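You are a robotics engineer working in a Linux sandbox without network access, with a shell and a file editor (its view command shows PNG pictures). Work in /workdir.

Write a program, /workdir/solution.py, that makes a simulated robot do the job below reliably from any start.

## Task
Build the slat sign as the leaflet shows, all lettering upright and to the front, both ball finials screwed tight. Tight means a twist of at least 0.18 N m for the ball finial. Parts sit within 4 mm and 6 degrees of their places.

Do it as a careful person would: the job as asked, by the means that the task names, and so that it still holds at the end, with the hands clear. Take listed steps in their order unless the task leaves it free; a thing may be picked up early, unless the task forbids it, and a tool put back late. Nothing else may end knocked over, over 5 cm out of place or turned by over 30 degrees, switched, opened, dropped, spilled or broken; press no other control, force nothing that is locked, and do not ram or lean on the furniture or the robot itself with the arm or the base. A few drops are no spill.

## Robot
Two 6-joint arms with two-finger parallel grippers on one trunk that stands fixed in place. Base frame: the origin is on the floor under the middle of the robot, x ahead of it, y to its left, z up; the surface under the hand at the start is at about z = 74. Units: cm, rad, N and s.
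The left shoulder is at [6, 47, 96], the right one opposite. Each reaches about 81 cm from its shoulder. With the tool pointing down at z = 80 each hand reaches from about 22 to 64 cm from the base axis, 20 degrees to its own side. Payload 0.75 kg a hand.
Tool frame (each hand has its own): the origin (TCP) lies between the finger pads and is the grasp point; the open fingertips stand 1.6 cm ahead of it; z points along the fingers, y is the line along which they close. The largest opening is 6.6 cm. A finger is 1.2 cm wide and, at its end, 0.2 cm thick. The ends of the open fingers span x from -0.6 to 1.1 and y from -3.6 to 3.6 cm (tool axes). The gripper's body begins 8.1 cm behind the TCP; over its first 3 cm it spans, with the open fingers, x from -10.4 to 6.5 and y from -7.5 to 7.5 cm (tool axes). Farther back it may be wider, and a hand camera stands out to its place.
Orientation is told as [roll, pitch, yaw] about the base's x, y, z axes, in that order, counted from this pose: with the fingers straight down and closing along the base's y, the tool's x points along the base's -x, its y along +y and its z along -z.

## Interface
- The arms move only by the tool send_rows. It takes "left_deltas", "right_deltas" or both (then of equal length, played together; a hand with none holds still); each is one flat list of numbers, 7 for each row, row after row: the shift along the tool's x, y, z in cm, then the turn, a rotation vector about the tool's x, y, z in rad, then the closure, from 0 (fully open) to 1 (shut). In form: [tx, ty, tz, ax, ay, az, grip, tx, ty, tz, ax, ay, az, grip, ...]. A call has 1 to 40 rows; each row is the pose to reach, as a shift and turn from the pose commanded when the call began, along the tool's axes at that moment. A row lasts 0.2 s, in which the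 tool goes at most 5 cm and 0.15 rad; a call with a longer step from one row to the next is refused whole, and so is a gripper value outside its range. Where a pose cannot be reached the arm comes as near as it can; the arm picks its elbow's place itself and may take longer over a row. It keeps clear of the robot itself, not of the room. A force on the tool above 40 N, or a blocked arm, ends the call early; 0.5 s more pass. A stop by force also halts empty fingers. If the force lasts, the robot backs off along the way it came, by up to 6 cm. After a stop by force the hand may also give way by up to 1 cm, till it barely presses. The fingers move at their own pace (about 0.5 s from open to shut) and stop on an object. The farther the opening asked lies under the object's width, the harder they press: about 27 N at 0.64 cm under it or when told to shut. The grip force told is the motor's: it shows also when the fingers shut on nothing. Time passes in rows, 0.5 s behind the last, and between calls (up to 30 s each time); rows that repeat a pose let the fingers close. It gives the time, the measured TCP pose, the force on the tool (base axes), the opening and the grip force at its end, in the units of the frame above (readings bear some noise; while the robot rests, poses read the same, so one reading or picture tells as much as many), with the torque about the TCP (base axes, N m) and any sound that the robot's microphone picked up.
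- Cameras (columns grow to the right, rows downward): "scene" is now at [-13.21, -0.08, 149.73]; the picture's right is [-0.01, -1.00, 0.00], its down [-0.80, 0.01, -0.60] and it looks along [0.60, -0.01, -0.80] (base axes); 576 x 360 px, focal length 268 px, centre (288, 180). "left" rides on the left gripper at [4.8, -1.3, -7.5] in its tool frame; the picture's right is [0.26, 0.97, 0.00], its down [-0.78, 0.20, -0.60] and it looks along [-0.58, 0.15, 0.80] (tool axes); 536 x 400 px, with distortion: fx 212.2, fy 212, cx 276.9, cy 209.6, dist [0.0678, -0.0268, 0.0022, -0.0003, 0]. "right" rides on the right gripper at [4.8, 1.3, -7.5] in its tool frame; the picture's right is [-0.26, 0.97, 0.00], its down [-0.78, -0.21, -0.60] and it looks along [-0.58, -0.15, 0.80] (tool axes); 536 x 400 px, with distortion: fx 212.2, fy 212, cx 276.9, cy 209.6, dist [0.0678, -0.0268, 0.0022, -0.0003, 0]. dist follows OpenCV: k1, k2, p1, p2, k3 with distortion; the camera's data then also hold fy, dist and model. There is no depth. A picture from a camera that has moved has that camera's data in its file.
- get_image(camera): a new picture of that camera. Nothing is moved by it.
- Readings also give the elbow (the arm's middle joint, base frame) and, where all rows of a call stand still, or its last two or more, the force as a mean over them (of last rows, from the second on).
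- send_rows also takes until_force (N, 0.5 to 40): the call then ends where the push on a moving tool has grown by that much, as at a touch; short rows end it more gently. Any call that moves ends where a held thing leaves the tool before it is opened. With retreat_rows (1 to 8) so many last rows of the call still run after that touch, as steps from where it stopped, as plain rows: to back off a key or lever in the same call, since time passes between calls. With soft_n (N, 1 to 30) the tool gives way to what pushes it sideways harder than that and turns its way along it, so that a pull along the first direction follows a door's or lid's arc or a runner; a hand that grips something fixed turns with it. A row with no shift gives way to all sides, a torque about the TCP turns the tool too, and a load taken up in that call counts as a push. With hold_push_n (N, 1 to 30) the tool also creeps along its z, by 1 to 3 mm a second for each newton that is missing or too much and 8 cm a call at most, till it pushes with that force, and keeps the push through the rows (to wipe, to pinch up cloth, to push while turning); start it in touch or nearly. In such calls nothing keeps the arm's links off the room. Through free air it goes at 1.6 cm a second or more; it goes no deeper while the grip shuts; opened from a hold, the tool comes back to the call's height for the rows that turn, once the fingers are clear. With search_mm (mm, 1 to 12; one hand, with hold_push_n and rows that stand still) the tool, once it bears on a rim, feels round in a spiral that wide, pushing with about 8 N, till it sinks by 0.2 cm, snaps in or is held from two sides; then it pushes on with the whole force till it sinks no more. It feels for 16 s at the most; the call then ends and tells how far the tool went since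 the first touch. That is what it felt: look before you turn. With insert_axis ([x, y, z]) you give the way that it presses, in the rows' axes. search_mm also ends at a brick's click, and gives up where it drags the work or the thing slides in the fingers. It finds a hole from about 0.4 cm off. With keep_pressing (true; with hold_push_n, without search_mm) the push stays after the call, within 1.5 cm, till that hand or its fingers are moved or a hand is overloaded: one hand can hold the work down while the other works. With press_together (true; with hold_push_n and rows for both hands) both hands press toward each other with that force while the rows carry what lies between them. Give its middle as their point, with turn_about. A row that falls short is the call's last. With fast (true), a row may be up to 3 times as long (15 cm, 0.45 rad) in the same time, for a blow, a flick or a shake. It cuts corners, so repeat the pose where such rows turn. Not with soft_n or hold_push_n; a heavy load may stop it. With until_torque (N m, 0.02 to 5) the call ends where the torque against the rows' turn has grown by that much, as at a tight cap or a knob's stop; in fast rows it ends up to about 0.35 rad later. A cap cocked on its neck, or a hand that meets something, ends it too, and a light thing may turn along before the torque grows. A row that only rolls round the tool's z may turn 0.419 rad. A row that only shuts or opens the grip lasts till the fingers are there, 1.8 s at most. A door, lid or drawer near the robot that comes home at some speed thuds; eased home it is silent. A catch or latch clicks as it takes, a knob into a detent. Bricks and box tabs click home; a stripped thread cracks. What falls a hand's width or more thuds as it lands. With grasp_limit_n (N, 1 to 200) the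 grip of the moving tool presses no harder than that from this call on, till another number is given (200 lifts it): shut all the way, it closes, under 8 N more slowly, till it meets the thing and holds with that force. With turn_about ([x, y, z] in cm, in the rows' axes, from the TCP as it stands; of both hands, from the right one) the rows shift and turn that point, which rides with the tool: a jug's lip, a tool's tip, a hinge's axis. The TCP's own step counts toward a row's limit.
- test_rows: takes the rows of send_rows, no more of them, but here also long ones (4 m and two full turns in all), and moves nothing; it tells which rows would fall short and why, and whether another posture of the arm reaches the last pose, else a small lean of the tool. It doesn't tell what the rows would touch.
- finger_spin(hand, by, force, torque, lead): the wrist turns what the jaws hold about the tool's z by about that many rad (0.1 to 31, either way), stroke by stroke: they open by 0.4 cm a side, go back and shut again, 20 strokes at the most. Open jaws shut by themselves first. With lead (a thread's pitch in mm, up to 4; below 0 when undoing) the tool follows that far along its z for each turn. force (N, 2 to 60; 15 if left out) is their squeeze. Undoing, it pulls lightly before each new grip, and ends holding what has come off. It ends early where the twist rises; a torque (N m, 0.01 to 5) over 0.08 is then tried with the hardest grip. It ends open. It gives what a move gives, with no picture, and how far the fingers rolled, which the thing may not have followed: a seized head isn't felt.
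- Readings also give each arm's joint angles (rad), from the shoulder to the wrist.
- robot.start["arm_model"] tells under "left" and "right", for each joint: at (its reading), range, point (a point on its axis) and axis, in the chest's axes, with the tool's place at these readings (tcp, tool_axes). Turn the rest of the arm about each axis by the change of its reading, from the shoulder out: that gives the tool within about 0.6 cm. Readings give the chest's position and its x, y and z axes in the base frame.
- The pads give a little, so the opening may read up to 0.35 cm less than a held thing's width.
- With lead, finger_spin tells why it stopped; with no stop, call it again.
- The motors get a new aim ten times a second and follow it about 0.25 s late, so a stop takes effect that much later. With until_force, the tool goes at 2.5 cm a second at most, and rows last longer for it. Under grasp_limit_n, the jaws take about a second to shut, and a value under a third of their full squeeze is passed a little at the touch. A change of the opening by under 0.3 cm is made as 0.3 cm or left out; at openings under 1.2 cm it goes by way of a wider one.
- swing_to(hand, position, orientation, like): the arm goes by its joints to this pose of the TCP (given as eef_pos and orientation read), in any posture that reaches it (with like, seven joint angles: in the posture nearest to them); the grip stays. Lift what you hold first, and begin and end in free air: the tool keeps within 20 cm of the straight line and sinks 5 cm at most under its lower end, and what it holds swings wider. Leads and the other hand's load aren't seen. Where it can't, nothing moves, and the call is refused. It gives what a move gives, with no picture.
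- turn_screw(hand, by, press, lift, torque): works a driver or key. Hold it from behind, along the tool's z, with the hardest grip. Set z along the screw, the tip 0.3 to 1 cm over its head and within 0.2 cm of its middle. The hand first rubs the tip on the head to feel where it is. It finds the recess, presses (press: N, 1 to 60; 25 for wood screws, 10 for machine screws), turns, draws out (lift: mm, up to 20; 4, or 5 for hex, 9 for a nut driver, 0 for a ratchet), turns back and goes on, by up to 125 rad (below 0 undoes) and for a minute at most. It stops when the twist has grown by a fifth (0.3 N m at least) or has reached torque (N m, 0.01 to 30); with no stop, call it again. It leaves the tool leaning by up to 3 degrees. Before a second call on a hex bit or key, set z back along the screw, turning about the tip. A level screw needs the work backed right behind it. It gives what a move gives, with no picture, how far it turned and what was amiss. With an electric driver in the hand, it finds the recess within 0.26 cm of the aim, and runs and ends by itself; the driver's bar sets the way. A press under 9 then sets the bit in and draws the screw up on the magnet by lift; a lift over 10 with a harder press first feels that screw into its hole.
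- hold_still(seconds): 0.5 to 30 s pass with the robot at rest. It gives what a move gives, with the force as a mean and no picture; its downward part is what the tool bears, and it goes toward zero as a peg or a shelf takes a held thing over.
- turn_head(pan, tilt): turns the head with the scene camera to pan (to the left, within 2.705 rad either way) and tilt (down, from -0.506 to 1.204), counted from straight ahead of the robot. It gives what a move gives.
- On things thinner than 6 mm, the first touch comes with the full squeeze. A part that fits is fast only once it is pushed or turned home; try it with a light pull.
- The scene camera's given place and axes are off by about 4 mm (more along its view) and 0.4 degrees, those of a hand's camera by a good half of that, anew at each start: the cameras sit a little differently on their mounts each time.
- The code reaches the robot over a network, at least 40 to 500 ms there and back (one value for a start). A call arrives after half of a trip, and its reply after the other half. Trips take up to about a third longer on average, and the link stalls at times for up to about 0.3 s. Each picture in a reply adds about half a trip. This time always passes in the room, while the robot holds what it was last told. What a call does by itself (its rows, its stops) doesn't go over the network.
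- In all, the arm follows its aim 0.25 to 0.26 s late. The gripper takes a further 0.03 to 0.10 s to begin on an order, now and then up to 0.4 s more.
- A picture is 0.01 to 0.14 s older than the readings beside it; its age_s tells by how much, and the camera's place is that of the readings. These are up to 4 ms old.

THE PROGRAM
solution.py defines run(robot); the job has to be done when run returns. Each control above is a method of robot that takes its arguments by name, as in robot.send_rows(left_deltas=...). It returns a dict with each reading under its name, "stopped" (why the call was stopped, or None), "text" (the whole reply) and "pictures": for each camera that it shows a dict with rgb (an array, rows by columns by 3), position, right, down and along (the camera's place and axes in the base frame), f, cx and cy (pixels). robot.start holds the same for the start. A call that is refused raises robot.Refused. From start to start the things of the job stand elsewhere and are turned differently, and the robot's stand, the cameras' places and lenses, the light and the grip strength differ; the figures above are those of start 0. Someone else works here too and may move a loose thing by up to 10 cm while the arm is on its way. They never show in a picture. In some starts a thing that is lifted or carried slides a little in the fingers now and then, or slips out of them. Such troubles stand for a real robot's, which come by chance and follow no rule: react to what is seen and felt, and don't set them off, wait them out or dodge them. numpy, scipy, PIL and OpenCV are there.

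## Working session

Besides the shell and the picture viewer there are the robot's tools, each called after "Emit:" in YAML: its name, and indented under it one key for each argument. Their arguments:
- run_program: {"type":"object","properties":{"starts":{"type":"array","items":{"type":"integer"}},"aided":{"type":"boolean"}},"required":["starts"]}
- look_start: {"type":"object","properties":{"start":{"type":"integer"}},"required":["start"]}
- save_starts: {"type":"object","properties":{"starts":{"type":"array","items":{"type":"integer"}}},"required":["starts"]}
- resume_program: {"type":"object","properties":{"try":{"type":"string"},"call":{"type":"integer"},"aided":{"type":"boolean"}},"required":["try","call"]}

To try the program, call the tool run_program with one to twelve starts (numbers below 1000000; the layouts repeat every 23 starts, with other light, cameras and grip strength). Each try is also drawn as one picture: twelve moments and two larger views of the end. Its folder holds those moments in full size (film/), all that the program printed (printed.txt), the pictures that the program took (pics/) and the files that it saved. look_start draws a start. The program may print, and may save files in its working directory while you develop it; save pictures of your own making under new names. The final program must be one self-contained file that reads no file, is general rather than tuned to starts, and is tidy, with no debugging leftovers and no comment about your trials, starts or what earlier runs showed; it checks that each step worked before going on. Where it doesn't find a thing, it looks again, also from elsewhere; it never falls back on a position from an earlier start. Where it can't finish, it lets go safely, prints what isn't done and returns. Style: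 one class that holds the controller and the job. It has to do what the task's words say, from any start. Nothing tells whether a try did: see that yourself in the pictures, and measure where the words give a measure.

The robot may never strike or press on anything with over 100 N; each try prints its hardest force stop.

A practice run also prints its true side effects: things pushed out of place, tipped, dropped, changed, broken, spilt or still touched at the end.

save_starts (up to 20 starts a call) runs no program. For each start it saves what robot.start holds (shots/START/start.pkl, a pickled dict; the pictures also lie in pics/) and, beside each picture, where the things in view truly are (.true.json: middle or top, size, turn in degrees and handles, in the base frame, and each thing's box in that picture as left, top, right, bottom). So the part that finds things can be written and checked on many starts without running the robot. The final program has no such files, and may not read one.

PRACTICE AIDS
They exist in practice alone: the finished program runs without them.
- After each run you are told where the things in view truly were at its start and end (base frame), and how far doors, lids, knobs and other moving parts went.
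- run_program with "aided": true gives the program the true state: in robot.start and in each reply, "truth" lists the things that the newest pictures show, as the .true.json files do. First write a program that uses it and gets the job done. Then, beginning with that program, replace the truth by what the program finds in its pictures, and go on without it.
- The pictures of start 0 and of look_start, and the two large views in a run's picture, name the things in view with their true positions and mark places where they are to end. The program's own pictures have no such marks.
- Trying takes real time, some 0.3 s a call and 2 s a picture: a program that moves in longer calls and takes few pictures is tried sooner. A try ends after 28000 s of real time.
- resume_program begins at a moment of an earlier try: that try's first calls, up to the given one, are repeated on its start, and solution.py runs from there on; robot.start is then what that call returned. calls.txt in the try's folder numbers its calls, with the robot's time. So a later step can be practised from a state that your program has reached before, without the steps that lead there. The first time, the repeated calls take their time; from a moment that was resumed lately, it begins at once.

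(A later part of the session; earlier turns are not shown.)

```bash
cd /workdir && cat src/00_head* src/10_geo* src/20_shapes* src/25_holds*
```

```text
"""Builds the slat sign with two arms.

Parts, arms and cameras are frames in one tree, with one joint Gaussian over their errors. Each
picture corrects it by laying the edges of the parts' known shapes on the edges that show. Moves
are planned in joint space against the same shapes. Units are cm, rad, N and s.
"""
import heapq
import itertools
from types import SimpleNamespace

import cv2
import numpy as np
from scipy.ndimage import distance_transform_edt, map_coordinates
from scipy.optimize import linear_sum_assignment
from scipy.spatial import ConvexHull
from scipy.spatial.transform import Rotation

X, Y, Z = np.eye(3)
DEG = np.pi / 180
TABLE = 74.0

# The arms.
UPPER_ARM, FOREARM, HAND = np.array([5.95, 0, 30.0]), 30.0, 19.97
LOWEST = np.array([-2.0, -1.7, 0.33, -2.4, 0.22, -2.95])
HIGHEST = np.array([2.0, 1.19, 2.95, 2.4, 2.1, 2.95])
MASSES = np.array([0.79, 0.32, 0.41, 0.115, 0.6])
GIVE = np.array([3, 3, 3, 12, 15, 30]) * 1e-3
STICKING = np.array([5.5, 12, 9, 2, 3, 6]) * 1e-3
WOBBLE = np.array([0.1] * 3 + [0.004] * 3)
SLIP = np.array([0.15, 0.05, 0.15, 0.02, 0.03, 0.008])
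SLIDE = np.array([1.3, 0, 1.3, 0, 0.2, 0])
NUDGE = np.array([0.3, 0.3, 0, 0, 0, 0.02])
LEVERS = np.array([45, 45, 35, 18, 20, 10])
OPEN = 6.6
FAR = 10.0
DOWN = np.diag([-1.0, 1.0, -1.0])
TIP = np.array([0.25, 0, 1.6])
LOOKOUTS = (33, 20, 99, 0, 0), (31, 10, 94, -75, 5), (44, 12, 100, -35, 25)

# The kit, and its order in the leaflet: slats from the bottom up, stars from left to right.
SLATS = ("green", "blue", "white", "yellow", "red")
STARS = ("red", "white", "blue")
FOOT_HEIGHT, POST_X, POST_HEIGHT, TENON, STUD = 3.6, 8.9, 18.7, 2.5, 2.4
BALL, STROKE, MOST_IDLE, TIGHT, AMPLE_TWIST = 2.3 * Z, 5.6, 0.12, 0.18, 0.26
SLAT_HEIGHT, SPACER_HEIGHT, RAIL_HEIGHT, STAR_PITCH = 2.9, 0.8, 1.4, 4.8

# Where both arms reach the top of the sign from above: the foot's x, y and yaw.
SITE = np.array([30.0, 0.0, -92 * DEG])
CHART_CORNER, CHART_CELL = np.array([21, -27, 0]), np.array([1.5, 1.5, 7.5 * DEG])
HAULS = np.r_[np.outer([3, 1.5], np.exp(2j * np.pi * np.arange(12) / 12)).ravel(), 0]
PIN_PRESS = 8.0

# Colours, as ranges of (brightness, red over green, blue over green), in logs against the table's.
TINTS = {
    "brown": ((-1.3, 0.0, -0.16), (-0.3, 0.28, 0.1)),
    "wood": ((-1.2, -0.05, -0.45), (0.1, 0.25, -0.075)),
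    "post": ((-1.4, 0.02, -0.6), (-0.17, 0.3, -0.11)),
    "dark": ((-4, -0.5, -0.35), (-0.62, 0.25, 0.5)),
    "black": ((-4, -0.7, -0.4), (-0.25, 0.3, 0.7)),
    "white": ((-0.6, -0.4, 0.05), (1.5, -0.04, 0.34)),
    "red": ((-2.2, 0.33, -0.4), (0.1, 3, 0.5)),
    "green": ((-2.2, -3, -0.45), (0.1, -0.22, 0.15)),
    "blue": ((-2.2, -2, 0.33), (0.2, 0, 3)),
    "yellow": ((-1.4, -0.15, -3), (0.4, 0.22, -0.36)),
}


def require(condition, trouble):
    if not condition:
        raise RuntimeError(trouble)


# ---------------------------------------------------------------------------------------------
# Poses and kinematics. Most of these functions take stacks of their arguments, too.

def unit(v):
    v = np.asarray(v, float)
    return v / np.maximum(np.linalg.norm(v, axis=-1, keepdims=True), 1e-12)


def length(v):
    return np.linalg.norm(v, axis=-1)


def wrap(angle, period=2 * np.pi):
    return (angle + period / 2) % period - period / 2


def rot(vector):
    """The matrix of a rotation vector."""
    vector = np.asarray(vector, float)
    matrices = Rotation.from_rotvec(vector.reshape(-1, 3)).as_matrix()
    return matrices.reshape(vector.shape + (3,))


def pose(place=(0, 0, 0), axes=np.eye(3)):
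    out = np.zeros(np.broadcast_shapes(np.shape(place)[:-1], np.shape(axes)[:-2]) + (4, 4))
    out[..., :3, :3], out[..., :3, 3], out[..., 3, 3] = axes, place, 1
    return out


def shift(x=0.0, y=0.0, z=0.0):
    return pose(np.stack(np.broadcast_arrays(x, y, z), -1))


def turn(axis, angle):
    return pose(axes=rot(np.multiply.outer(angle, axis)))


def upright(x, y, z, yaw):
    return shift(x, y, z) @ turn(Z, yaw)


def leaning(heading, lean, spin=0.0):
    """A tool that points down, leans toward a heading and is spun about its own axis."""
    return turn(Z, heading) @ turn(Y, -np.asarray(lean)) @ pose(axes=DOWN) @ turn(Z, spin)


def inv(t):
    back = np.swapaxes(t[..., :3, :3], -1, -2)
    return pose(-(back @ t[..., :3, 3:])[..., 0], back)


def apply(t, points):
    return np.asarray(points, float) @ np.swapaxes(t[..., :3, :3], -1, -2) + (
        t[..., None, :3, 3] if t.ndim > 2 else t[:3, 3])


def twist(t):
    """The shift and the rotation vector of a pose."""
    vectors = Rotation.from_matrix(t[..., :3, :3].reshape(-1, 3, 3)).as_rotvec()
    return np.concatenate([t[..., :3, 3], vectors.reshape(t.shape[:-2] + (3,))], -1)


def untwist(v):
    v = np.asarray(v, float)
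    return pose(v[..., :3], rot(v[..., 3:]))


def between(a, b, shares):
    """Poses on the straight way from one pose to another."""
    return a @ untwist(np.multiply.outer(shares, twist(inv(a) @ b)))


def screws(t):
    """How the six small motions of a frame look in the base frame."""
    axes = t[:3, :3]
    return np.block([[axes, np.cross(t[:3, 3], axes.T).T], [0 * axes, axes]])


def yaw_of(t):
    return np.arctan2(t[..., 1, 0], t[..., 0, 0])


def grid(*ranges):
    """All combinations of these values, as one flat array for each range."""
    return [g.ravel() for g in np.meshgrid(*ranges, indexing="ij")]


def joint_axes(side):
    return np.array([-side * Z, Y, Y, -side * Z, Y, -side * Z])


def chain(side, q):
    """The frames of the six joints and of the tool, seen from the shoulder (left: side = 1)."""
    steps = 0 * Z, 0 * Z, UPPER_ARM, FOREARM * Z, 0 * Z, 0 * Z
    frames = [np.eye(4)]
    for step, axis, angle in zip(steps, joint_axes(side), np.moveaxis(q, -1, 0)):
        frames.append(frames[-1] @ pose(step, rot(np.multiply.outer(angle, axis))))
    return np.stack(frames[1:] + [frames[-1] @ shift(z=HAND)], -3)


def joints_for(side, tool):
    """The joint angles, elbow up, for a tool pose seen from the shoulder."""
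    x, y, z = np.moveaxis(tool[..., :3, 3] - HAND * tool[..., :3, 2], -1, 0)
    upper, crank = length(UPPER_ARM), np.arctan2(UPPER_ARM[0], UPPER_ARM[2])
    cosine = (x * x + y * y + z * z - upper ** 2 - FOREARM ** 2) / (2 * upper * FOREARM)
    bend, swing = np.arccos(np.clip(cosine, -1, 1)), np.arctan2(y, x)
    lift = np.arctan2(np.hypot(x, y), z) - np.arctan2(np.sin(bend), upper / FOREARM + np.cos(bend))
    m = inv(turn(Z, swing) @ turn(Y, lift + bend)) @ tool
    return np.stack([-side * swing, lift - crank, bend + crank,
                     -side * np.arctan2(m[..., 1, 2], m[..., 0, 2]),
                     np.arccos(np.clip(m[..., 2, 2], -1, 1)),
                     -side * np.arctan2(m[..., 2, 1], -m[..., 2, 0])], -1)


def leeway(q):
    """How far a posture is from the nearest limit of the range that is used; below 0 beyond it."""
    return np.minimum(q - LOWEST, HIGHEST - q).min(-1)


def joint_screws(side, frames):
    axes = np.einsum("...jab,jb->...ja", frames[..., :6, :3, :3], joint_axes(side))
    return np.concatenate([np.cross(frames[..., :6, :3, 3], axes), axes], -1)


def sag(side, q):
    """How far the arm's own weight turns each of its soft joints."""
    frames = chain(side, q)
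    shoulder, elbow, wrist, tool = (frames[..., j, :3, 3] for j in (1, 2, 3, 6))
    middles = np.stack([0.3 * shoulder + 0.7 * elbow, 0.6 * elbow + 0.4 * wrist,
                        0.15 * elbow + 0.85 * wrist, 0.7 * wrist + 0.3 * tool,
                        0.53 * wrist + 0.47 * tool - frames[..., 6, :3, 0]], -2)
    weights = np.outer(MASSES, -9.81 * Z) + 0 * middles
    loads = np.concatenate([weights, np.cross(middles, weights)], -1)
    carried = np.triu(np.ones((6, 6)))[:, 1:] @ loads
    return GIVE * (joint_screws(side, frames) * carried).sum(-1) / 100


# ---------------------------------------------------------------------------------------------
# Shapes: convex solids that hide and block, balls that fill them, and points on their edges.

def box(low, high):
    return np.array(list(itertools.product(*zip(low, high))), float)


def slab(x, y, low, high):
    """The corners of a box with these half widths."""
    return box((-x, -y, low), (x, y, high))


def edge(a, b, face, other=None, dark=(0, 0, 0), smooth=False, margin=0.12):
    """Points on an edge between two faces.

    `dark` points to its darker side, if that is known. A smooth edge shows only as an outline.
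    """
    a, b = np.array(a, float), np.array(b, float)
    span = max(length(b - a) - 2 * margin, length(b - a) / 3)
    count = max(1, round(span / 0.25))
    rows = np.zeros((count, 6, 3))
    rows[:, 0] = (a + b) / 2 + np.outer((np.arange(count) + 0.5) / count - 0.5, unit(b - a) * span)
    rows[:, 1:] = (unit(b - a), unit(face), unit(face if other is None else other), dark,
                   (span / count, smooth, 0))
    return rows


def lifted(outline, level, axis=2):
    return np.roll(np.c_[outline, np.full(len(outline), level)], axis + 1, 1)


def prism_edges(outline, low, high, axis=2, ends=(-1, 1)):
    """The edges of a counter-clockwise outline that is drawn out along an axis."""
    levels = {-1: lifted(outline, low, axis), 1: lifted(outline, high, axis)}
    along = np.eye(3)[axis]
    sides = np.roll(levels[1], -1, 0) - levels[1]
    normals = np.cross(sides, along)
    out = []
    for i, normal in enumerate(normals):
        if np.cross(normals[i - 1], normal)[axis] > 0:
            out.append(edge(levels[-1][i], levels[1][i], normals[i - 1], normal))
        for end in ends:
            out.append(edge(levels[end][i], levels[end][i] + sides[i], normal, end * along))
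    return out


def slab_edges(x, y, low, high, ends=(-1, 1)):
    return prism_edges([(-x, -y), (x, -y), (x, y), (-x, y)], low, high, ends=ends)


def ring(radius, sides, start=0.5):
    angles = (np.arange(sides) + start) * 2 * np.pi / sides
    return np.c_[np.cos(angles), np.sin(angles)] * radius


def hole_edges(x, level, width, sides=4):
    rim = lifted(ring(width / 2 / np.cos(np.pi / sides), sides), 0)
    middle = np.array([x, 0, level])
    return [edge(middle + a, middle + b, Z, dark=-unit(a + b), margin=0.12 * (sides == 4))
            for a, b in zip(rim, np.roll(rim, -1, 0))]


def lathe(profile, sides=8):
    return np.concatenate([lifted(ring(radius, sides), level) for radius, level in profile])


def lathe_edges(profile, sides=24):
    """The outlines of a round thing, given by (radius, height) from the bottom up."""
    rims = lathe(profile, sides).reshape(-1, sides, 3)
    sideways = np.roll(rims, -1, 1) - rims
    faces = [np.tile(-Z, (sides, 1)), *np.cross(sideways[:-1], np.diff(rims, axis=0)),
             np.tile(Z, (sides, 1))]
    out = []
    for k, i in np.ndindex(len(rims), sides):
        point, below, above = rims[k, i], faces[k], faces[k + 1]
        out.append(edge(point, point + sideways[k, i], below[i], above[i], smooth=True, margin=0))
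        if k + 1 < len(rims):
            out.append(edge(point, rims[k + 1, i], above[i - 1], above[i], smooth=True, margin=0))
    return out


def balls_in(points):
    """Balls (middle and radius) that fill the box round these points."""
    low, size = points.min(0), np.ptp(points, axis=0)
    counts = np.ceil(size / max(size.min(), 0.9) - 0.25).astype(int).clip(1)
    cells = np.array(list(np.ndindex(*counts))) + 0.5
    return np.c_[low + cells * size / counts, np.full(len(cells), 0.58 * (size / counts).max())]


def planes_of(points):
    planes = ConvexHull(points).equations
    return planes[np.unique(planes.round(4), axis=0, return_index=True)[1]]


def shape(solids, edges=(), balls=None, bevel=0.0):
    points, edges = np.concatenate(solids), np.concatenate([np.zeros((0, 6, 3)), *edges])
    edges[:, 5, 2] = bevel * (1 - (edges[:, 2] * edges[:, 3]).sum(1)).clip(max=1)
    middle = (points.min(0) + points.max(0)) / 2
    planes = [planes_of(s) for s in solids]
    return SimpleNamespace(
        planes=np.concatenate(planes), counts=[len(p) for p in planes], points=points,
        middle=middle, radius=length(points - middle).max(), edges=edges,
        balls=np.concatenate([balls_in(s) for s in solids]) if balls is None else np.array(balls))


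def foot_shape():
    label = [edge((-6.8, -4.33, z), (6.8, -4.33, z), -Y, dark=(z - 2) * Z) for z in (0.57, 3.05)]
    holes = [e for x in (-POST_X, POST_X) for e in hole_edges(x, FOOT_HEIGHT, 1.6)]
    size = 11.5, 4.28, 0, FOOT_HEIGHT
    return shape([slab(*size)], slab_edges(*size) + holes + label, bevel=0.05)


def post_shape():
    """Its origin lies where the tenon begins; the groove faces along x."""
    outline = [(-1.2, -1.2), (1.2, -1.2), (1.2, -0.45), (0.4, -0.45), (0.4, 0.45), (1.2, 0.45),
               (1.2, 1.2), (-1.2, 1.2)]
    tenon, stud = (0.77, 0.77, -TENON, 0), [(0.25, POST_HEIGHT), (0.25, POST_HEIGHT + STUD)]
    solids = [slab(1.2, 1.2, 0, POST_HEIGHT), slab(*tenon), lathe(stud, 4)]
    return shape(solids, prism_edges(outline, 0, POST_HEIGHT) + slab_edges(*tenon, ends=(-1,))
                 + lathe_edges(stud, 12))


def block_shape(x, y, height):
    return shape([slab(x, y, 0, height)], slab_edges(x, y, 0, height))


def strip_shape(height, bevel):
    """The edges at its ends count threefold, as they alone show where it is lengthwise."""
    edges = slab_edges(8.4, 0.4, 0, height)
    edges += 2 * [e for e in edges if len(e) < 20]
    return shape([slab(8.4, 0.4, 0, height)], edges, bevel=bevel)


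def rail_shape():
    holes = [e for x in (-STAR_PITCH, 0, STAR_PITCH) for e in hole_edges(x, RAIL_HEIGHT, 0.88)]
    holes += [e for x in (-POST_X, POST_X) for e in hole_edges(x, RAIL_HEIGHT, 0.8, 10)]
    size = 10.6, 1.2, 0, RAIL_HEIGHT
    return shape([slab(*size)], slab_edges(*size) + holes, bevel=0.02)


def finial_shape():
    neck, ball = [(0.88, 0), (0.88, 1.05)], [(0.88, 1.05), (1.41, 1.61), (1.39, 2.58), (0.7, 3.2)]
    return shape([lathe(neck), lathe(ball)], lathe_edges(neck) + lathe_edges(ball),
                 balls=[(0, 0, 0.85, 0.85), (0, 0, 2, 1.4)])


def star_shape():
    """Its origin lies at the top of the hole that its peg stands in."""
    outline = ring(np.tile([[2.2], [1.1]], (5, 1)), 10, start=0) + (1.9, 0)
    rays = [outline[[i - 1, i, i + 1, (i + 5) % 10]] for i in range(0, 10, 2)]
    peg = 0.4, 0.4, -1.1, 0.9
    solids = [np.r_[lifted(ray, -0.4, 1), lifted(ray, 0.4, 1)] for ray in rays] + [slab(*peg)]
    return shape(solids, prism_edges(outline, -0.4, 0.4, axis=1) + slab_edges(*peg, ends=(-1,)),
                 balls=balls_in(slab(2, 0.4, -1.1, 4.1)), bevel=0.04)


def rack_shape(rails, height):
    bars = [box((x - 0.45, -9.6, 0), (x + 0.45, 9.6, height)) for x in (-rails, rails)]
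    return shape(bars + [slab(rails + 0.45, 9.8, 0, 0.45)])


def leaflet_shape():
    lean = turn(X, -30 * DEG)
    rim = apply(lean, lifted([(0, -21.5), (30.7, -21.5), (30.7, 21.5), (0, 21.5)], 0, axis=1))
    edges = [edge(a, b, -lean[:3, 1], dark=unit((a + b) / 2 - rim.mean(0)))
             for a, b in zip(rim, np.roll(rim, -1, 0))]
    return shape([np.r_[rim, rim + 0.5 * Y]], edges)


def surroundings_shape(left):
    """The space kept clear over the other kits and their leaflets; one kit begins this far left."""
    return shape([box((38, left, 70), (100, 120, 80)), box((74, 33, 70), (100, 120, 106)),
                  box((20, -120, 70), (100, -57, 81)), box((55, -120, 70), (100, -62, 106))],
                 balls=[])


def finger_shape(side):
    """One finger in the tool's axes, with its pad's tip at y = 0."""
    flip = np.array([1, side, 1])
    tip = np.array([(-0.23, 0.03, 1.6), (0.73, 0.03, 1.6), (0.73, 0.19, 1.6), (-0.23, 0.19, 1.6),
                    (-2.27, 0.58, -4), (1.43, 1.85, -2), (2.0, 0.4, -2), (-1.5, 1.85, -2),
                    (-2.3, 2.3, -4.6)]) * flip
    root = np.array([(x, y, z) for y in (0.3, 2.4) for x, z in
                     [(1.7, -2), (2.9, -3.2), (3, -4.6), (2.3, -7.6), (-2.7, -7.6), (-2.5, -4.6)]])
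    pad, outer = flip * (0, -1, -0.1), flip * (0, 1, 0.46)
    edges = [edge(tip[0], tip[4], pad, (-1, 0, 0.36), X, smooth=True),
             edge(tip[2], tip[5], (1, 0, 0.2), outer, side * -Y, smooth=True),
             edge(tip[0], tip[1], pad, Z, -Z, smooth=True)]
    balls = np.array([(0, 0.15, 1.4, 0.2), (0.55, 0.15, 1.4, 0.2), (-0.15, 0.3, 0.9, 0.33),
                      (0.55, 0.3, 0.9, 0.33), (-0.3, 0.52, 0.2, 0.45), (0.6, 0.52, 0.2, 0.45),
                      (-0.5, 0.8, -0.7, 0.6), (0.65, 0.8, -0.7, 0.6), (-0.8, 1.15, -2, 0.85),
                      (1, 1.15, -2, 0.85), (-1.3, 1.4, -4, 1.15), (1.8, 1.4, -4, 1.2),
                      (-1.4, 1.4, -6.3, 1.3), (1.3, 1.4, -6.3, 1.3)]) * (1, side, 1, 1)
    return shape([tip, root * flip], edges, balls)


def hand_shape(side):
    """The gripper's body with its cameras."""
    return shape([box((-3, -7.5, -10.2), (1.7, 7.5, -7.6)), box((-3.8, -3, -21), (2.2, 3, -10)),
                  box((-10.4, -2.5, -14.2), (-4, 0, -9.8)), box((-10.4, 0, -14.2), (-4, 2.5, -9.8)),
                  box((3.6, -1.6 - 1.3 * side, -10), (6.6, 1.6 - 1.3 * side, -7.1))])


# ---------------------------------------------------------------------------------------------
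# Ways to hold a part, and to haul the foot.

def holds_of(width, opening, lift, xs, zs, sides, leans, tilts=0, pads=TIP, base=np.eye(4),
             lengthwise=False, risk=0, roll=0):
    """Ways to take a part, each as three tool poses in its frame that lead up to the grasp.

    A point between the pads ends at (x, z) over a base, and the hand leans about the line along
    which they close. It comes from above, or lengthwise. It may also be tilted across that line
    for the take; the part then turns with the pads. A round part may roll between them.
    """
    x, z, yaw, lean, tilt = grid(xs, zs, np.arange(sides) * 2 * np.pi / sides,
                                 np.multiply(leans, DEG), np.multiply(tilts, DEG))
    places, backs = base @ turn(Z, yaw) @ shift(x, 0, z), shift(z=[4.5, 2, 0])
    hands = (leaning(0, lean) @ inv(pose(pads)))[:, None]
    ways = hands @ inv(backs) if lengthwise else backs @ hands
    return SimpleNamespace(
        width=width + 0 * x, opening=opening + 0 * x, lift=lift + 0 * x, yaw=yaw, lean=lean,
        pads=pose(pads + 0 * x[:, None]), roll=np.outer(roll + 0 * x, np.eye(6)[3]),
        held=places[:, None] @ ways, taken=(places @ turn(X, tilt))[:, None] @ ways,
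        cost=risk + 0.5 * np.abs(x - np.mean(xs)) + 4 * np.abs(lean) + 30 * np.abs(tilt))


def post_holds():
    """A post is held from beside, by two faces or by two corners."""
    holds = holds_of(2.4, 5.4, 4, 0.7, [6, 8, 10, 12], 8, range(40, 91, 5), lengthwise=True)
    corners = np.abs(np.sin(2 * holds.yaw))
    holds.width *= 1 + 0.41 * corners
    holds.cost += corners * (30 - 19 * holds.lean)
    return holds


def some(holds, which):
    return SimpleNamespace(**{name: values[which] for name, values in vars(holds).items()})


def stances(form, turns):
    """The poses in which a shape, turned in these ways, rests on the middle of a floor."""
    points = apply(turns, form.points)
    low, high = points.min(1), points.max(1)
    return pose(-(low + high * (1, 1, 0)) * (0.5, 0.5, 1)) @ turns


def hauled(place, hole, step):
    """Where the foot (x, y, yaw) gets to when a hole is drawn by a short step, given as x + iy.

    The far end trails. Pushing it ahead is less sure, which the second result puts a price on.
    """
    along = hole * np.exp(1j * place[..., 2])
    swing = np.angle(POST_X + 11.5 + step / along)
    middle = place[..., 0] + 1j * place[..., 1] + step + POST_X * along * (1 - np.exp(1j * swing))
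    return (np.stack([middle.real, middle.imag, place[..., 2] + swing], -1),
            np.minimum((step / along).real, 0) ** 2 / 4)


def unrest(places):
    """What it costs to leave the foot at these places."""
    off = np.concatenate([places[..., :2] - SITE[:2], wrap(places[..., 2:] - SITE[2])], -1)
    return length(off / (1.5, 0.7, 3.5 * DEG)) ** 2


def charted(table, places):
    """Reads a table over the foot's places."""
    cells = (places - CHART_CORNER) / CHART_CELL
    cells[..., 2] %= table.shape[2] - 1
    return map_coordinates(table, np.moveaxis(cells, -1, 0), order=1, cval=500)
```

```bash
cd /workdir && cat src/40_frames* src/45_look*
```

```text
# ---------------------------------------------------------------------------------------------

class SignBuilder:
    """The controller and the job."""

    def __init__(self, robot):
        self.robot = robot
        self.nodes, self.cov = [], np.zeros((0, 0))
        self.random = np.random.default_rng(0)
        self.head = self.add("head")
        self.scene = self.add("scene", sigma=[0.4, 0.4, 0.6] + [0.007] * 3, parent=self.head)
        self.arms = self.left, self.right = self.add_arm("left", 1), self.add_arm("right", -1)
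        self.left.other, self.right.other = self.right, self.left
        self.add_room()
        self.add_kit()
        self.add_holds()
        self.built, self.part = [], self.foot
        self.read(robot.start)

    # ----------------------------------------------------------------------------- the frames

    def add(self, name, rest=np.eye(4), sigma=0, parent=None, form=None, **extra):
        """A new frame. It lies within about `sigma` of `rest`, as seen from its parent."""
        node = SimpleNamespace(**{"name": name, "shape": form, "known": True, "probes": [],
                                  "colour": None, "arm": None, "stances": np.eye(4)[None], **extra})
        node.slot = np.arange(6) + len(self.cov)
        self.cov = np.pad(self.cov, (0, 6))
        self.nodes.append(node)
        self.put(node, rest, sigma, parent)
        return node

    def add_arm(self, name, side):
        arm = SimpleNamespace(
            name=name, side=side, q=np.zeros(6), offsets=np.zeros(6), aim=None, closure=0.0,
            width=OPEN, hold=None, held=None, lens=None, drag=np.c_[np.zeros(6), STICKING],
            drag_cov=np.tile(np.diag([3e-3, 2e-3]) ** 2, (6, 1, 1)))
        shoulder = self.robot.start["arm_model"][name]["point"][1] + 96 * Z
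        arm.base = self.add("base", pose(shoulder), [0.45] * 3 + [0.002] * 3)
        arm.joints = self.add("joints", sigma=np.array([1.5, 1.5, 2, 4, 3, 3]) * DEG,
                              parent=arm.base, arm=arm)
        arm.hand = self.add("hand", sigma=WOBBLE, parent=arm.joints, form=hand_shape(side))
        arm.mount = self.add("mount", sigma=[0.28] * 3 + [0.005] * 3, parent=arm.hand)
        arm.camera = self.add(name, parent=arm.mount)
        arm.grasp = self.add("grasp", parent=arm.hand)
        arm.fingers = [self.add("finger", parent=arm.hand, form=finger_shape(s)) for s in (1, -1)]
        arm.links = [self.add("upper arm", form=shape([box((-3, -4, -4), (7, 4, 33))])),
                     self.add("forearm", form=shape([slab(3, 3.2, -3, 33)]))]
        arm.body = [arm.hand, *arm.fingers, *arm.links]
        return arm

    def add_room(self):
        top = box((10, -150, 60), (150, 150, TABLE))
        self.table = self.add("table", form=shape([top], balls=[]))
        self.add("platform", form=shape([box((-40, -60, 60), (18.5, 60, 83.6)),
                                         box((-8, 37, 80), (17, 57, 100)),
                                         box((-8, -57, 80), (17, -37, 100))], balls=[]))
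        self.surroundings = self.add("other kits", form=surroundings_shape(34))

    def add_kit(self):
        def loose(name, form, probes=()):
            return self.add(name, turn(Z, -np.pi / 2), form=form, probes=list(probes), known=False)

        def stocked(name, form, probes, holder, places, colour=None):
            return [self.add(name, place, [0.06, 0.04, 0.03, 0.015, 0.004, 0.005], holder, form,
                             probes=probes, colour=colour) for place in places]

        span = np.linspace(-1, 1, 9)
        self.foot = loose("foot", foot_shape(), (
            spots("brown", 1, 10.5 * span, [-3, 0, 3], 3.6)
            + spots("dark", 0.4, [-POST_X, POST_X], 0, 3.6)
            + spots("brown", -0.5, 9 * span, [-6, 6], 3.6)
            + spots("brown", -0.3, [-13, 13], [-2, 2], 3.6)))
        self.label_seen = False
        self.rail = loose("cross rail", rail_shape(), (
            spots("wood", 1, [-10, -7.4, -6.3, -3, -1.8, 1.8, 3, 6.3, 7.4, 10], [-0.6, 0.6], 1.4)
            + spots("dark", 0.6, [-POST_X, -STAR_PITCH, 0, STAR_PITCH, POST_X], 0, 1.4)
            + spots("dark", -0.6, [-6.8, -2.4, 2.4, 6.8], 0, 1.4)
            + spots("wood", -0.8, 9 * span, [-3.2, 3.2], 1.4)
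            + spots("wood", -0.2, [-12.2, 12.2], 0, 1.4)))
        self.post_rack = loose("post rack", block_shape(7, 3, 3.2))
        self.posts = stocked(
            "post", post_shape(), spots("post", 1, [-0.7, 0.7], 0, [0, 2, 9, 16, 18.3])
            + spots("post", -0.5, [-2.8, 2.8], 0, [2, 16]) + spots("post", -0.5, 0, 0, [-4, 21.5]),
            self.post_rack, [upright(-4, 0, 3.2, 0), upright(4, 0, 3.2, np.pi)])
        self.slat_rack = loose("slat rack", rack_shape(6.4, 1.3))
        self.slats = stocked(
            "slat", strip_shape(SLAT_HEIGHT, 0.04), spots(None, 1, 7.8 * span, 0, 2.9)
            + spots(None, -0.4, [-9.6, 9.6], 0, 2.9),
            self.slat_rack, shift(0, 4.0 * np.arange(-2, 3), 0.5), SLATS)
        self.spacer_rack = loose("spacer rack", rack_shape(5, 1.6))
        self.spacers = stocked(
            "spacer", strip_shape(SPACER_HEIGHT, 0.05), spots("dark", 1, 7.8 * span, 0, 0.6)
            + spots("dark", -0.8, 7.8 * span[::2], [-1.9, 1.9], 0.6)
            + spots("dark", -0.2, [-9.4, 9.4], 0, 0.6),
            self.spacer_rack, shift(0, 3.9 * np.arange(-2, 3), 1.2), ("black",))
        self.finials = [loose("finial", finial_shape(), (
            spots("white", 1, [-0.6, 0, 0.6], [-0.6, 0, 0.6], 2.4)
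            + spots("white", -0.8, [-2.5, 2.5], [-1, 1], 2.4)
            + spots("white", -0.8, [-1, 1], [-2.5, 2.5], 2.4)
            + spots("red", -1, [-2, 2], [-2, 2], 2.4))) for _ in range(2)]
        self.star_rack = loose("star rack", block_shape(8.5, 2, 1.8))
        self.stars = stocked(
            "star", star_shape(), spots(None, 1, [-0.6, 0, 0.6], -0.4, [1.5, 2.3])
            + spots(None, -0.3, [-3.3, 3.3], -0.4, 1.5),
            self.star_rack, shift(7.0 * np.arange(-1, 2), 0, 1.8), STARS)
        self.leaflet = loose("leaflet", leaflet_shape(), (
            spots("white", 1, 21 * span, 0.6, 1) + spots("white", -1, 20 * span, -1.2, 0)
            + spots("white", -0.5, [-23, 23], 0.6, 1)))
        self.racks = [self.post_rack, self.slat_rack, self.spacer_rack, self.star_rack]
        self.parts = [self.foot, self.rail, *self.posts, *self.slats, *self.spacers,
                      *self.finials, *self.stars]

    def add_holds(self):
        """Gives each part the ways in which it can rest and be taken, also when it has fallen."""
        def either(*sizes):
            return np.unique(np.outer([-1, 1], sizes))

        def flat(level, roll):
            return shift(z=level) @ turn(X, roll * DEG) @ shift(z=-0.4)

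        leans, offsets = either(0, 5, 10, 15, 20, 27, 30), either(0, 1.5, 3, 3.8, 4.5)
        tilts, rolls = either(*range(0, 16, 3)), turn(X, np.array([0, -90, 90, -45, 45]) * DEG)
        rail = [holds_of(2.4, 4.6, 3, either(0, 1.75, 3.5), 0.45, 2, leans, either(0, 8))]
        spacer = [holds_of(0.8, 2.6, 2.5, offsets, 0.15, 2, leans, tilts[1::2])]
        slat = [holds_of(0.8, 2.6, 4.5, offsets, 1.7, 2, leans, tilts)]
        slat += [holds_of(2.9, 3.9, 4, offsets, 0.25, 2, either(0, 15, 30, 40, 50),
                          base=flat(1.45, roll), lengthwise=True) for roll in (-90, 90)]
        finial = [holds_of(2.8, 4.8, 4, 0, 2.15, 16, range(0, 61, 10), pads=(0.1, 0, 0.2),
                           lengthwise=True, roll=0.12)]
        star = [holds_of(0.8, 3, 2.5, 0, 1.3, 2, leans, either(*range(0, 19, 3))),
                holds_of(2.55, 3.6, 3, 0, [0.3, 0.45], 2, either(10, 20, 30, 40),
                         base=flat(0.8, 90) @ turn(Z, np.pi / 2), lengthwise=True, risk=40)]
        lying = turn(Y, np.pi / 2) @ turn(Z, np.arange(4) * np.pi / 2)
        for parts, turns, holds in (
                ([self.rail], rolls[:1], rail), (self.spacers, rolls[:1], spacer),
                (self.slats, rolls, slat), (self.stars, rolls[:2], star),
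                (self.finials, turn(X, [0, 73 * DEG]), finial),
                (self.posts, lying, [post_holds()])):
            for part in parts:
                part.stances, part.holds = stances(part.shape, turns), holds

    def put(self, node, rest, sigma, parent=None):
        """Gives a frame a new place, and forgets all else about it."""
        node.rest, node.parent = rest, parent
        node.world = (parent.world if parent else np.eye(4)) @ rest
        self.loosen(node, sigma, 0)

    def loosen(self, node, sigma, keep=1.0):
        """Adds doubt about a frame's place, and keeps only a share of the former error."""
        self.cov[node.slot] *= keep
        self.cov[:, node.slot] *= keep
        self.cov[node.slot, node.slot] += np.square(sigma)

    def unsettle(self, node, sigma):
        """Adds doubt that is given along and about the base's axes."""
        self.loosen(node, (np.reshape(sigma, (2, 3)) @ np.abs(node.world[:3, :3])).ravel())

    def hang(self, node, parent, world=None):
        """Hangs a frame on another one, where it is."""
        world = node.world if world is None else world
        change = np.eye(len(self.cov))
        change[node.slot] = np.linalg.solve(screws(world), self.motion(node) - self.motion(parent))
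        self.cov = change @ self.cov @ change.T
        node.parent, node.rest = parent, inv(parent.world) @ world if parent else world
        self.refresh()

    def motion(self, node):
        """How a frame moves, in the base frame, with each of the errors."""
        out = np.zeros((6, len(self.cov)))
        for link in lineage(node):
            out[:, link.slot] = link.screws if link.arm else screws(link.world)
        return out

    def refresh(self, errors=None, commit=False):
        """Works out where all frames lie, with these errors made good."""
        errors = np.zeros(len(self.cov)) if errors is None else errors
        for node, step in zip(self.nodes, untwist(errors.reshape(-1, 6))):
            if node.arm:
                arm, offsets = node.arm, node.arm.offsets + errors[node.slot]
                frames = arm.base.world @ chain(arm.side, arm.q + offsets)
                node.world, node.screws = frames[6], joint_screws(arm.side, frames).T
                arm.links[0].rest, arm.links[1].rest = frames[1:3]
                arm.offsets = offsets if commit else arm.offsets
            else:
                local = node.rest @ step
                node.world = node.parent.world @ local if node.parent else local
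                node.rest = local if commit else node.rest

    def things(self, but=()):
        """All solid frames whose place is known."""
        return [node for node in self.nodes if node.shape and not among(node, but)
                and all(link.known for link in lineage(node))]

    def obstacles(self, *but):
        """All that stands on the table."""
        return self.things(but=[self.table, *self.left.body, *self.right.body, *but])

    def children(self, node):
        return [other for other in self.nodes if other.parent is node]

    # -------------------------------------------------------------------------------- looking

    def read(self, reply):
        """Takes over the readings of a reply."""
        self.reply = reply
        for arm in self.arms:
            axes = Rotation.from_euler("xyz", reply[arm.name + "_orientation"]).as_matrix() @ DOWN
            tool = pose(reply[arm.name + "_eef_pos"], axes)
            if arm.lens is None:
                picture = reply["pictures"][arm.name]
                arm.lens = arm.mount.rest = inv(tool) @ camera_pose(picture)
                arm.view, arm.shoulder = view_of(picture, arm.camera), arm.base.rest
            arm.width = reply[arm.name + "_grip_width"]
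            arm.fingers[0].rest, arm.fingers[1].rest = shift(y=np.array([0.5, -0.5]) * arm.width)
            before, arm.q = arm.q, joints_for(arm.side, inv(arm.shoulder) @ tool)
            keep = np.exp(-length(arm.q - before) / 0.7)
            arm.hand.rest = untwist(keep * twist(arm.hand.rest))
            self.loosen(arm.hand, WOBBLE * np.sqrt(1 - keep ** 2), keep)
        self.refresh()

    def picture(self, arm=None):
        """A new view from a hand's camera, or else from the head's, once the arms are at rest."""
        name = arm.name if arm else "scene"
        self.read(self.robot.hold_still(seconds=0.5))
        picture = self.robot.get_image(camera=name)["pictures"][name]
        if arm:
            self.put(arm.camera, np.eye(4), [0.01] * 3 + [0.0006] * 3, arm.mount)
        else:
            self.head.rest = camera_pose(picture)
        self.refresh()
        return view_of(picture, arm.camera if arm else self.scene)

    def blockers(self, *but):
        return self.things(but=[self.table, self.surroundings, *but])

    def tint(self, view):
        """Gives a view its colours, taken against the bare table's."""
        if view.tints is None:
            points = np.stack(grid(np.arange(20, 70, 1.5), np.arange(-50, 34, 1.5), TABLE), 1)
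            pixels, shown = project(view, points)
            shown[shown] = ~hidden(view.camera.world[:3, 3], points[shown], self.blockers())
            pixels = pixels[shown] if shown.sum() > 20 else pixels
            logs = np.log((view.image + 8) / (np.median(sample(view.image, pixels), 0) + 8))
            view.tints = np.float32(logs @ [[1 / 3, 1, 0], [1 / 3, -1, -1], [1 / 3, 0, 1]])

    def tints_at(self, view, frame, points):
        """The tints at those of these points of a frame that show; None if few do."""
        self.tint(view)
        points = apply(frame.world, points)
        pixels, shown = project(view, points)
        shown &= ~hidden(view.camera.world[:3, 3], points, self.blockers(frame))
        return sample(view.tints, pixels[shown]) if shown.sum() >= max(2, len(points) / 4) else None

    def motions(self, view, nodes):
        """The errors that bear on a view of these nodes, and how each node moves with them."""
        motions = np.array([self.motion(node) for node in nodes]) - self.motion(view.camera)
        used = np.flatnonzero((np.abs(motions).max((0, 1)) > 1e-9) & (self.cov.diagonal() > 0))
        return used, motions[:, :, used]

    def guesses(self, view, nodes):
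        """A few sets of errors that lay the nodes' edges near those in the picture."""
        marks = marks_of(view, nodes, self.blockers())
        if marks.weights.sum() < 3:
            return []
        used, motions = self.motions(view, nodes)
        pixels, rows = trace(view, marks)
        pick = np.searchsorted(np.cumsum(marks.weights), np.linspace(0.002, 0.998, 300)
                               * marks.weights.sum())
        variances, axes = np.linalg.eigh(self.cov[np.ix_(used, used)])
        scales = np.sqrt(variances.clip(1e-14))
        moves = rows[pick] @ motions[marks.owner[pick]] @ (axes * scales)
        ways = np.linalg.eigh(np.tensordot(moves, moves, ((0, 1), (0, 1))))[1][:, :-7:-1]
        mixes = best_mixes(view, pixels[pick], marks.normals[pick], moves @ ways)
        return [self.cov[:, used] @ (axes / scales) @ ways @ mix for mix in mixes]

    def fit(self, view, nodes, errors, radii=(4, 3, 2.5, 2, 1.5)):
        """Refines errors till the nodes' edges lie on the picture's. Nothing is taken over yet."""
        self.refresh(errors)
        marks = marks_of(view, nodes, self.blockers())
        if not len(marks.owner):
            return None
        shown = marks.totals
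        used, motions = self.motions(view, nodes)
        cov, motions = self.cov[np.ix_(used, used)], motions[marks.owner]
        for radius in radii:
            pixels, rows = trace(view, marks)
            rows = np.einsum("nk,nka,nam->nm", marks.normals, rows, motions, optimize=True)
            miss, strength = edges_near(view, pixels, marks, radius)
            goal = miss + rows @ errors[used]
            for _ in range(4):
                trust = marks.trust * strength / (1 + (miss / (0.45 * radius)) ** 2) ** 2
                gain = rows.T @ (rows * trust[:, None])
                pull = np.linalg.solve(np.eye(len(used)) + gain @ cov, rows.T @ (goal * trust))
                miss = goal - rows @ (cov @ pull)
            errors = self.cov[:, used] @ pull
            self.refresh(errors)
        agreed = np.bincount(marks.owner, marks.weights * strength * np.exp(-(miss / 0.9) ** 2),
                             len(nodes))
        surprise = pull @ cov @ pull
        return SimpleNamespace(errors=errors, used=used, gain=gain, pull=pull, surprise=surprise,
                               shown=shown, shares=agreed / (shown + 2),
                               merit=(agreed.sum() - 0.15 * surprise) / (shown.sum() + 5))

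    def best_fit(self, view, nodes):
        fits = [self.fit(view, nodes, errors) for errors in self.guesses(view, nodes)]
        self.refresh()
        return max(filter(None, fits), key=lambda fit: fit.merit, default=None)

    def in_hand(self, part):
        """Tells whether a held part, where it is taken to be, lies between the pads."""
        return gaps(apply(part.parent.parent.world, np.outer([0, 0.5, 1], TIP)), [part]).min() < 0.3

    def suspect(self, view, nodes, fit, frames, part=None):
        """Tries whether these (frame, sigma) are far off, and loosens them if that fits better.

        A part in a hand is sought by itself, and if it fits poorly, also turned between the pads.
        """
        cov, self.cov = self.cov, np.zeros_like(self.cov)
        for frame, sigma in frames:
            self.loosen(frame, sigma)
        extra, starts, fits = self.cov, [0 * fit.errors], [fit]
        if part:
            pivots = [0, -0.25, 0.25, -0.5, 0.5] if fit.shares[index(part, nodes)] < 0.55 else [0]
            starts = fit.errors + np.outer(pivots, np.eye(len(cov))[part.parent.slot[4]])
        for start in starts:
            self.refresh(start)
            self.cov = extra if part else cov + extra
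            guesses = self.guesses(view, [part] if part else nodes)
            self.cov = cov + extra
            for errors in guesses:
                other = self.fit(view, nodes, start + errors)
                if other and (not part or self.in_hand(part)):
                    fits.append(other)
        bold, self.cov = max(fits, key=lambda fit: fit.merit), cov
        clearly = np.maximum(fit.shares + np.maximum(4 / (fit.shown + 2), 0.07), 0.55)
        if bold.merit > fit.merit + 0.01 and (bold.shares > clearly).any():
            print('   suspect', [f.name for f, _ in frames], fit.shown.astype(int), fit.shares, bold.shares, [(bold.errors - fit.errors)[f.slot] for f, _ in frames]) #D
            self.cov[bold.used, bold.used] += (1.5 * extra.diagonal()[bold.used] * bold.pull) ** 2
            fit = self.fit(view, nodes, bold.errors, (2, 1.5)) or fit
        self.refresh()
        return fit

    def wary_fit(self, view, nodes):
        """The best fit, also if a part slid in a hand, a thing was nudged or an arm strayed."""
        fit = self.best_fit(view, nodes)
        for arm in self.arms:
            if fit and among(arm.held, nodes) and fit.shares[index(arm.held, nodes)] < 0.85:
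                fit = self.suspect(view, nodes, fit, [(arm.grasp, SLIDE + arm.hold.roll)], arm.held)
        if fit and (fit.shares[fit.shown > 20] < 0.75).any():
            roots = [node for node in self.parts + self.racks if node.parent is None
                     and any(among(node, lineage(other)) for other in nodes)]
            fit = self.suspect(view, nodes, fit, [(arm.hand, 3 * WOBBLE) for arm in self.arms]
                               + [(root, NUDGE) for root in roots])
        return fit

    def observe(self, view, nodes, search=True, least=0.42):
        """Corrects all frames by what a view shows of these nodes; returns those it confirms."""
        nodes = [node for node in nodes if among(node, self.things())]
        if not nodes:
            return []
        fit = self.wary_fit(view, nodes) if search else self.fit(view, nodes, 0 * self.cov[0])
        self.shares = fit and (round(float(fit.surprise)), fit.shares, fit.shown.astype(int)) #D
        if fit and fit.surprise < 60:
            nodes = [n for n, shown, share in zip(nodes, fit.shown, fit.shares)
                     if shown > 3.5 and share > least]
            fit = nodes and self.fit(view, nodes, fit.errors, (2, 1.5))
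            if fit:
                across = self.cov[:, fit.used]
                self.cov = self.cov - across @ np.linalg.solve(
                    np.eye(len(fit.used)) + fit.gain @ across[fit.used], fit.gain @ across.T)
                self.cov = (self.cov + self.cov.T) / 2
                self.refresh(fit.errors, commit=True)
                return nodes
        self.refresh()
        return []

    def candidates(self, view, thing, reach, fallen):
        """Yields (match, pose, whether it lies on something) where a thing's colours show."""
        self.tint(view)
        members = [thing] + self.children(thing)
        middle = apply(thing.world, thing.shape.middle)[:2]
        area = (middle, (reach, reach)) if reach else ((52, -6), (32, 42))
        others = self.obstacles(self.surroundings, *members)
        twins = [other for other in others if other.name == thing.name]
        for stance in thing.stances if fallen else thing.stances[:1]:
            probes = [(apply(inv(thing.world) @ member.world, point).round(2),
                       (colour,) if colour else member.colour, weight)
                      for member in members for point, colour, weight
                      in probes_of(member, stance if member is thing else np.eye(4))]
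            span = 180 if stance[2, 2] < 0.99 and not among(thing, self.slats) else 90
            yaws = np.arange(-span, span, 3) * DEG + yaw_of(thing.world)
            yaws = yaws[:1] if among(thing, self.finials) and stance[2, 2] > 0.99 else yaws
            kept = 0
            for match, x, y, yaw in likely_places(view, probes, *area, yaws, 8):
                place = upright(x, y, TABLE, yaw) @ stance
                points, radii = apply(place, thing.shape.balls[:, :3]), thing.shape.balls[:, 3]
                raised = (gaps(points, others) < radii / 2).any()
                taken = (gaps(points, twins) < 1).mean() > 0.7 if fallen else raised
                foreign = not reach and gaps(place[:3, 3], [self.surroundings]) < 0
                if match > (0.35 if fallen else 0.2) and kept < 3 and not taken and not foreign:
                    kept += 1
                    yield match, shift(z=0.7 * raised) @ place, raised

    def find(self, view, thing, reach=None, fallen=False):
        """Searches a view for a thing on the table: all over, or this far round its last place."""
        outlined = [member for member in [thing] + self.children(thing) if len(member.shape.edges)]
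        before, cov, options = vars(thing).copy(), self.cov, []
        for match, place, raised in list(self.candidates(view, thing, reach, fallen)):
            self.cov = np.zeros_like(cov)
            self.lay(thing, place, 0.9, raised)
            fit = self.best_fit(view, outlined)
            if fit:
                self.refresh(fit.errors)
                options.append((match + fit.merit - 0.1 * raised, thing.world, raised))
                if fallen: print('   option', match, fit.merit, raised, twist(thing.world)) #D
        self.cov = cov.copy()
        if options:
            _, place, raised = max(options, key=lambda option: option[0])
            self.lay(thing, place, 4, raised)
            if self.observe(view, outlined, search=False):
                return True
        vars(thing).update(before)
        self.cov = cov
        self.refresh()
        return False

    def lay(self, thing, place, sigma, raised=False):
        """Takes a thing to rest near this place: on the table, or on whatever lies there."""
        if not raised:
            stance = thing.stances[(thing.stances[:, 2, :3] @ place[2, :3]).argmax()]
            floor = place @ inv(stance)
            place = upright(*floor[:2, 3], TABLE, yaw_of(floor)) @ stance
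        self.put(thing, place, [0, 0, 0, 0.001, 0.0005, 0])
        spin = 0 if among(thing, self.finials) and place[2, 2] > 0.99 else sigma / 12
        self.unsettle(thing, [sigma, sigma, 0.01 + 0.6 * raised, 0.1 * raised, 0.1 * raised, spin])
        thing.known = True
        self.refresh()

    def read_label(self, view):
        """Turns the foot's frame so that the label is at its front, if a long side shows well."""
        foot = self.foot
        sight = unit(apply(inv(foot.world), view.camera.world[:3, 3]) - 1.8 * Z)
        middle, ends = (
            self.tints_at(view, foot, np.stack(grid(xs, 4.3 * np.sign(sight[1]), [1.4, 2.2]), 1))
            for xs in (np.linspace(-6, 6, 13), [-10, -9, 9, 10]))
        if not self.label_seen and abs(sight[1]) > 0.3 and middle is not None and ends is not None:
            brighter = np.median(middle[:, 0]) - np.median(ends[:, 0])
            self.label_seen = not 0.15 < brighter < 0.35
            if self.label_seen and (brighter > 0.25) == (sight[1] > 0):
                self.hang(foot, None, foot.world @ turn(Z, np.pi))

    def name_colours(self, view, parts, colours):
        """Tells coloured parts apart, and lists them in the order of these colours."""
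        points = [point for point, _, weight in parts[0].probes if weight > 0]
        tints = [self.tints_at(view, part, points) for part in parts]
        if any(tint is None for tint in tints):
            return False
        matches = np.array([[likeness(tint, colour).mean() for tint in tints]
                            for colour in colours])
        rows, order = linear_sum_assignment(matches, maximize=True)
        if np.sort(matches[rows, order])[1] < 0.4:
            return False
        parts[:] = [parts[i] for i in order]
        for part, colour in zip(parts, colours):
            part.colour, part.name = (colour,), f"{colour} {part.name}"
        return True

    def look(self, arm, nodes):
        """Takes a picture with a hand's camera; returns those of these nodes that it confirms."""
        return self.observe(self.picture(arm), nodes)
```

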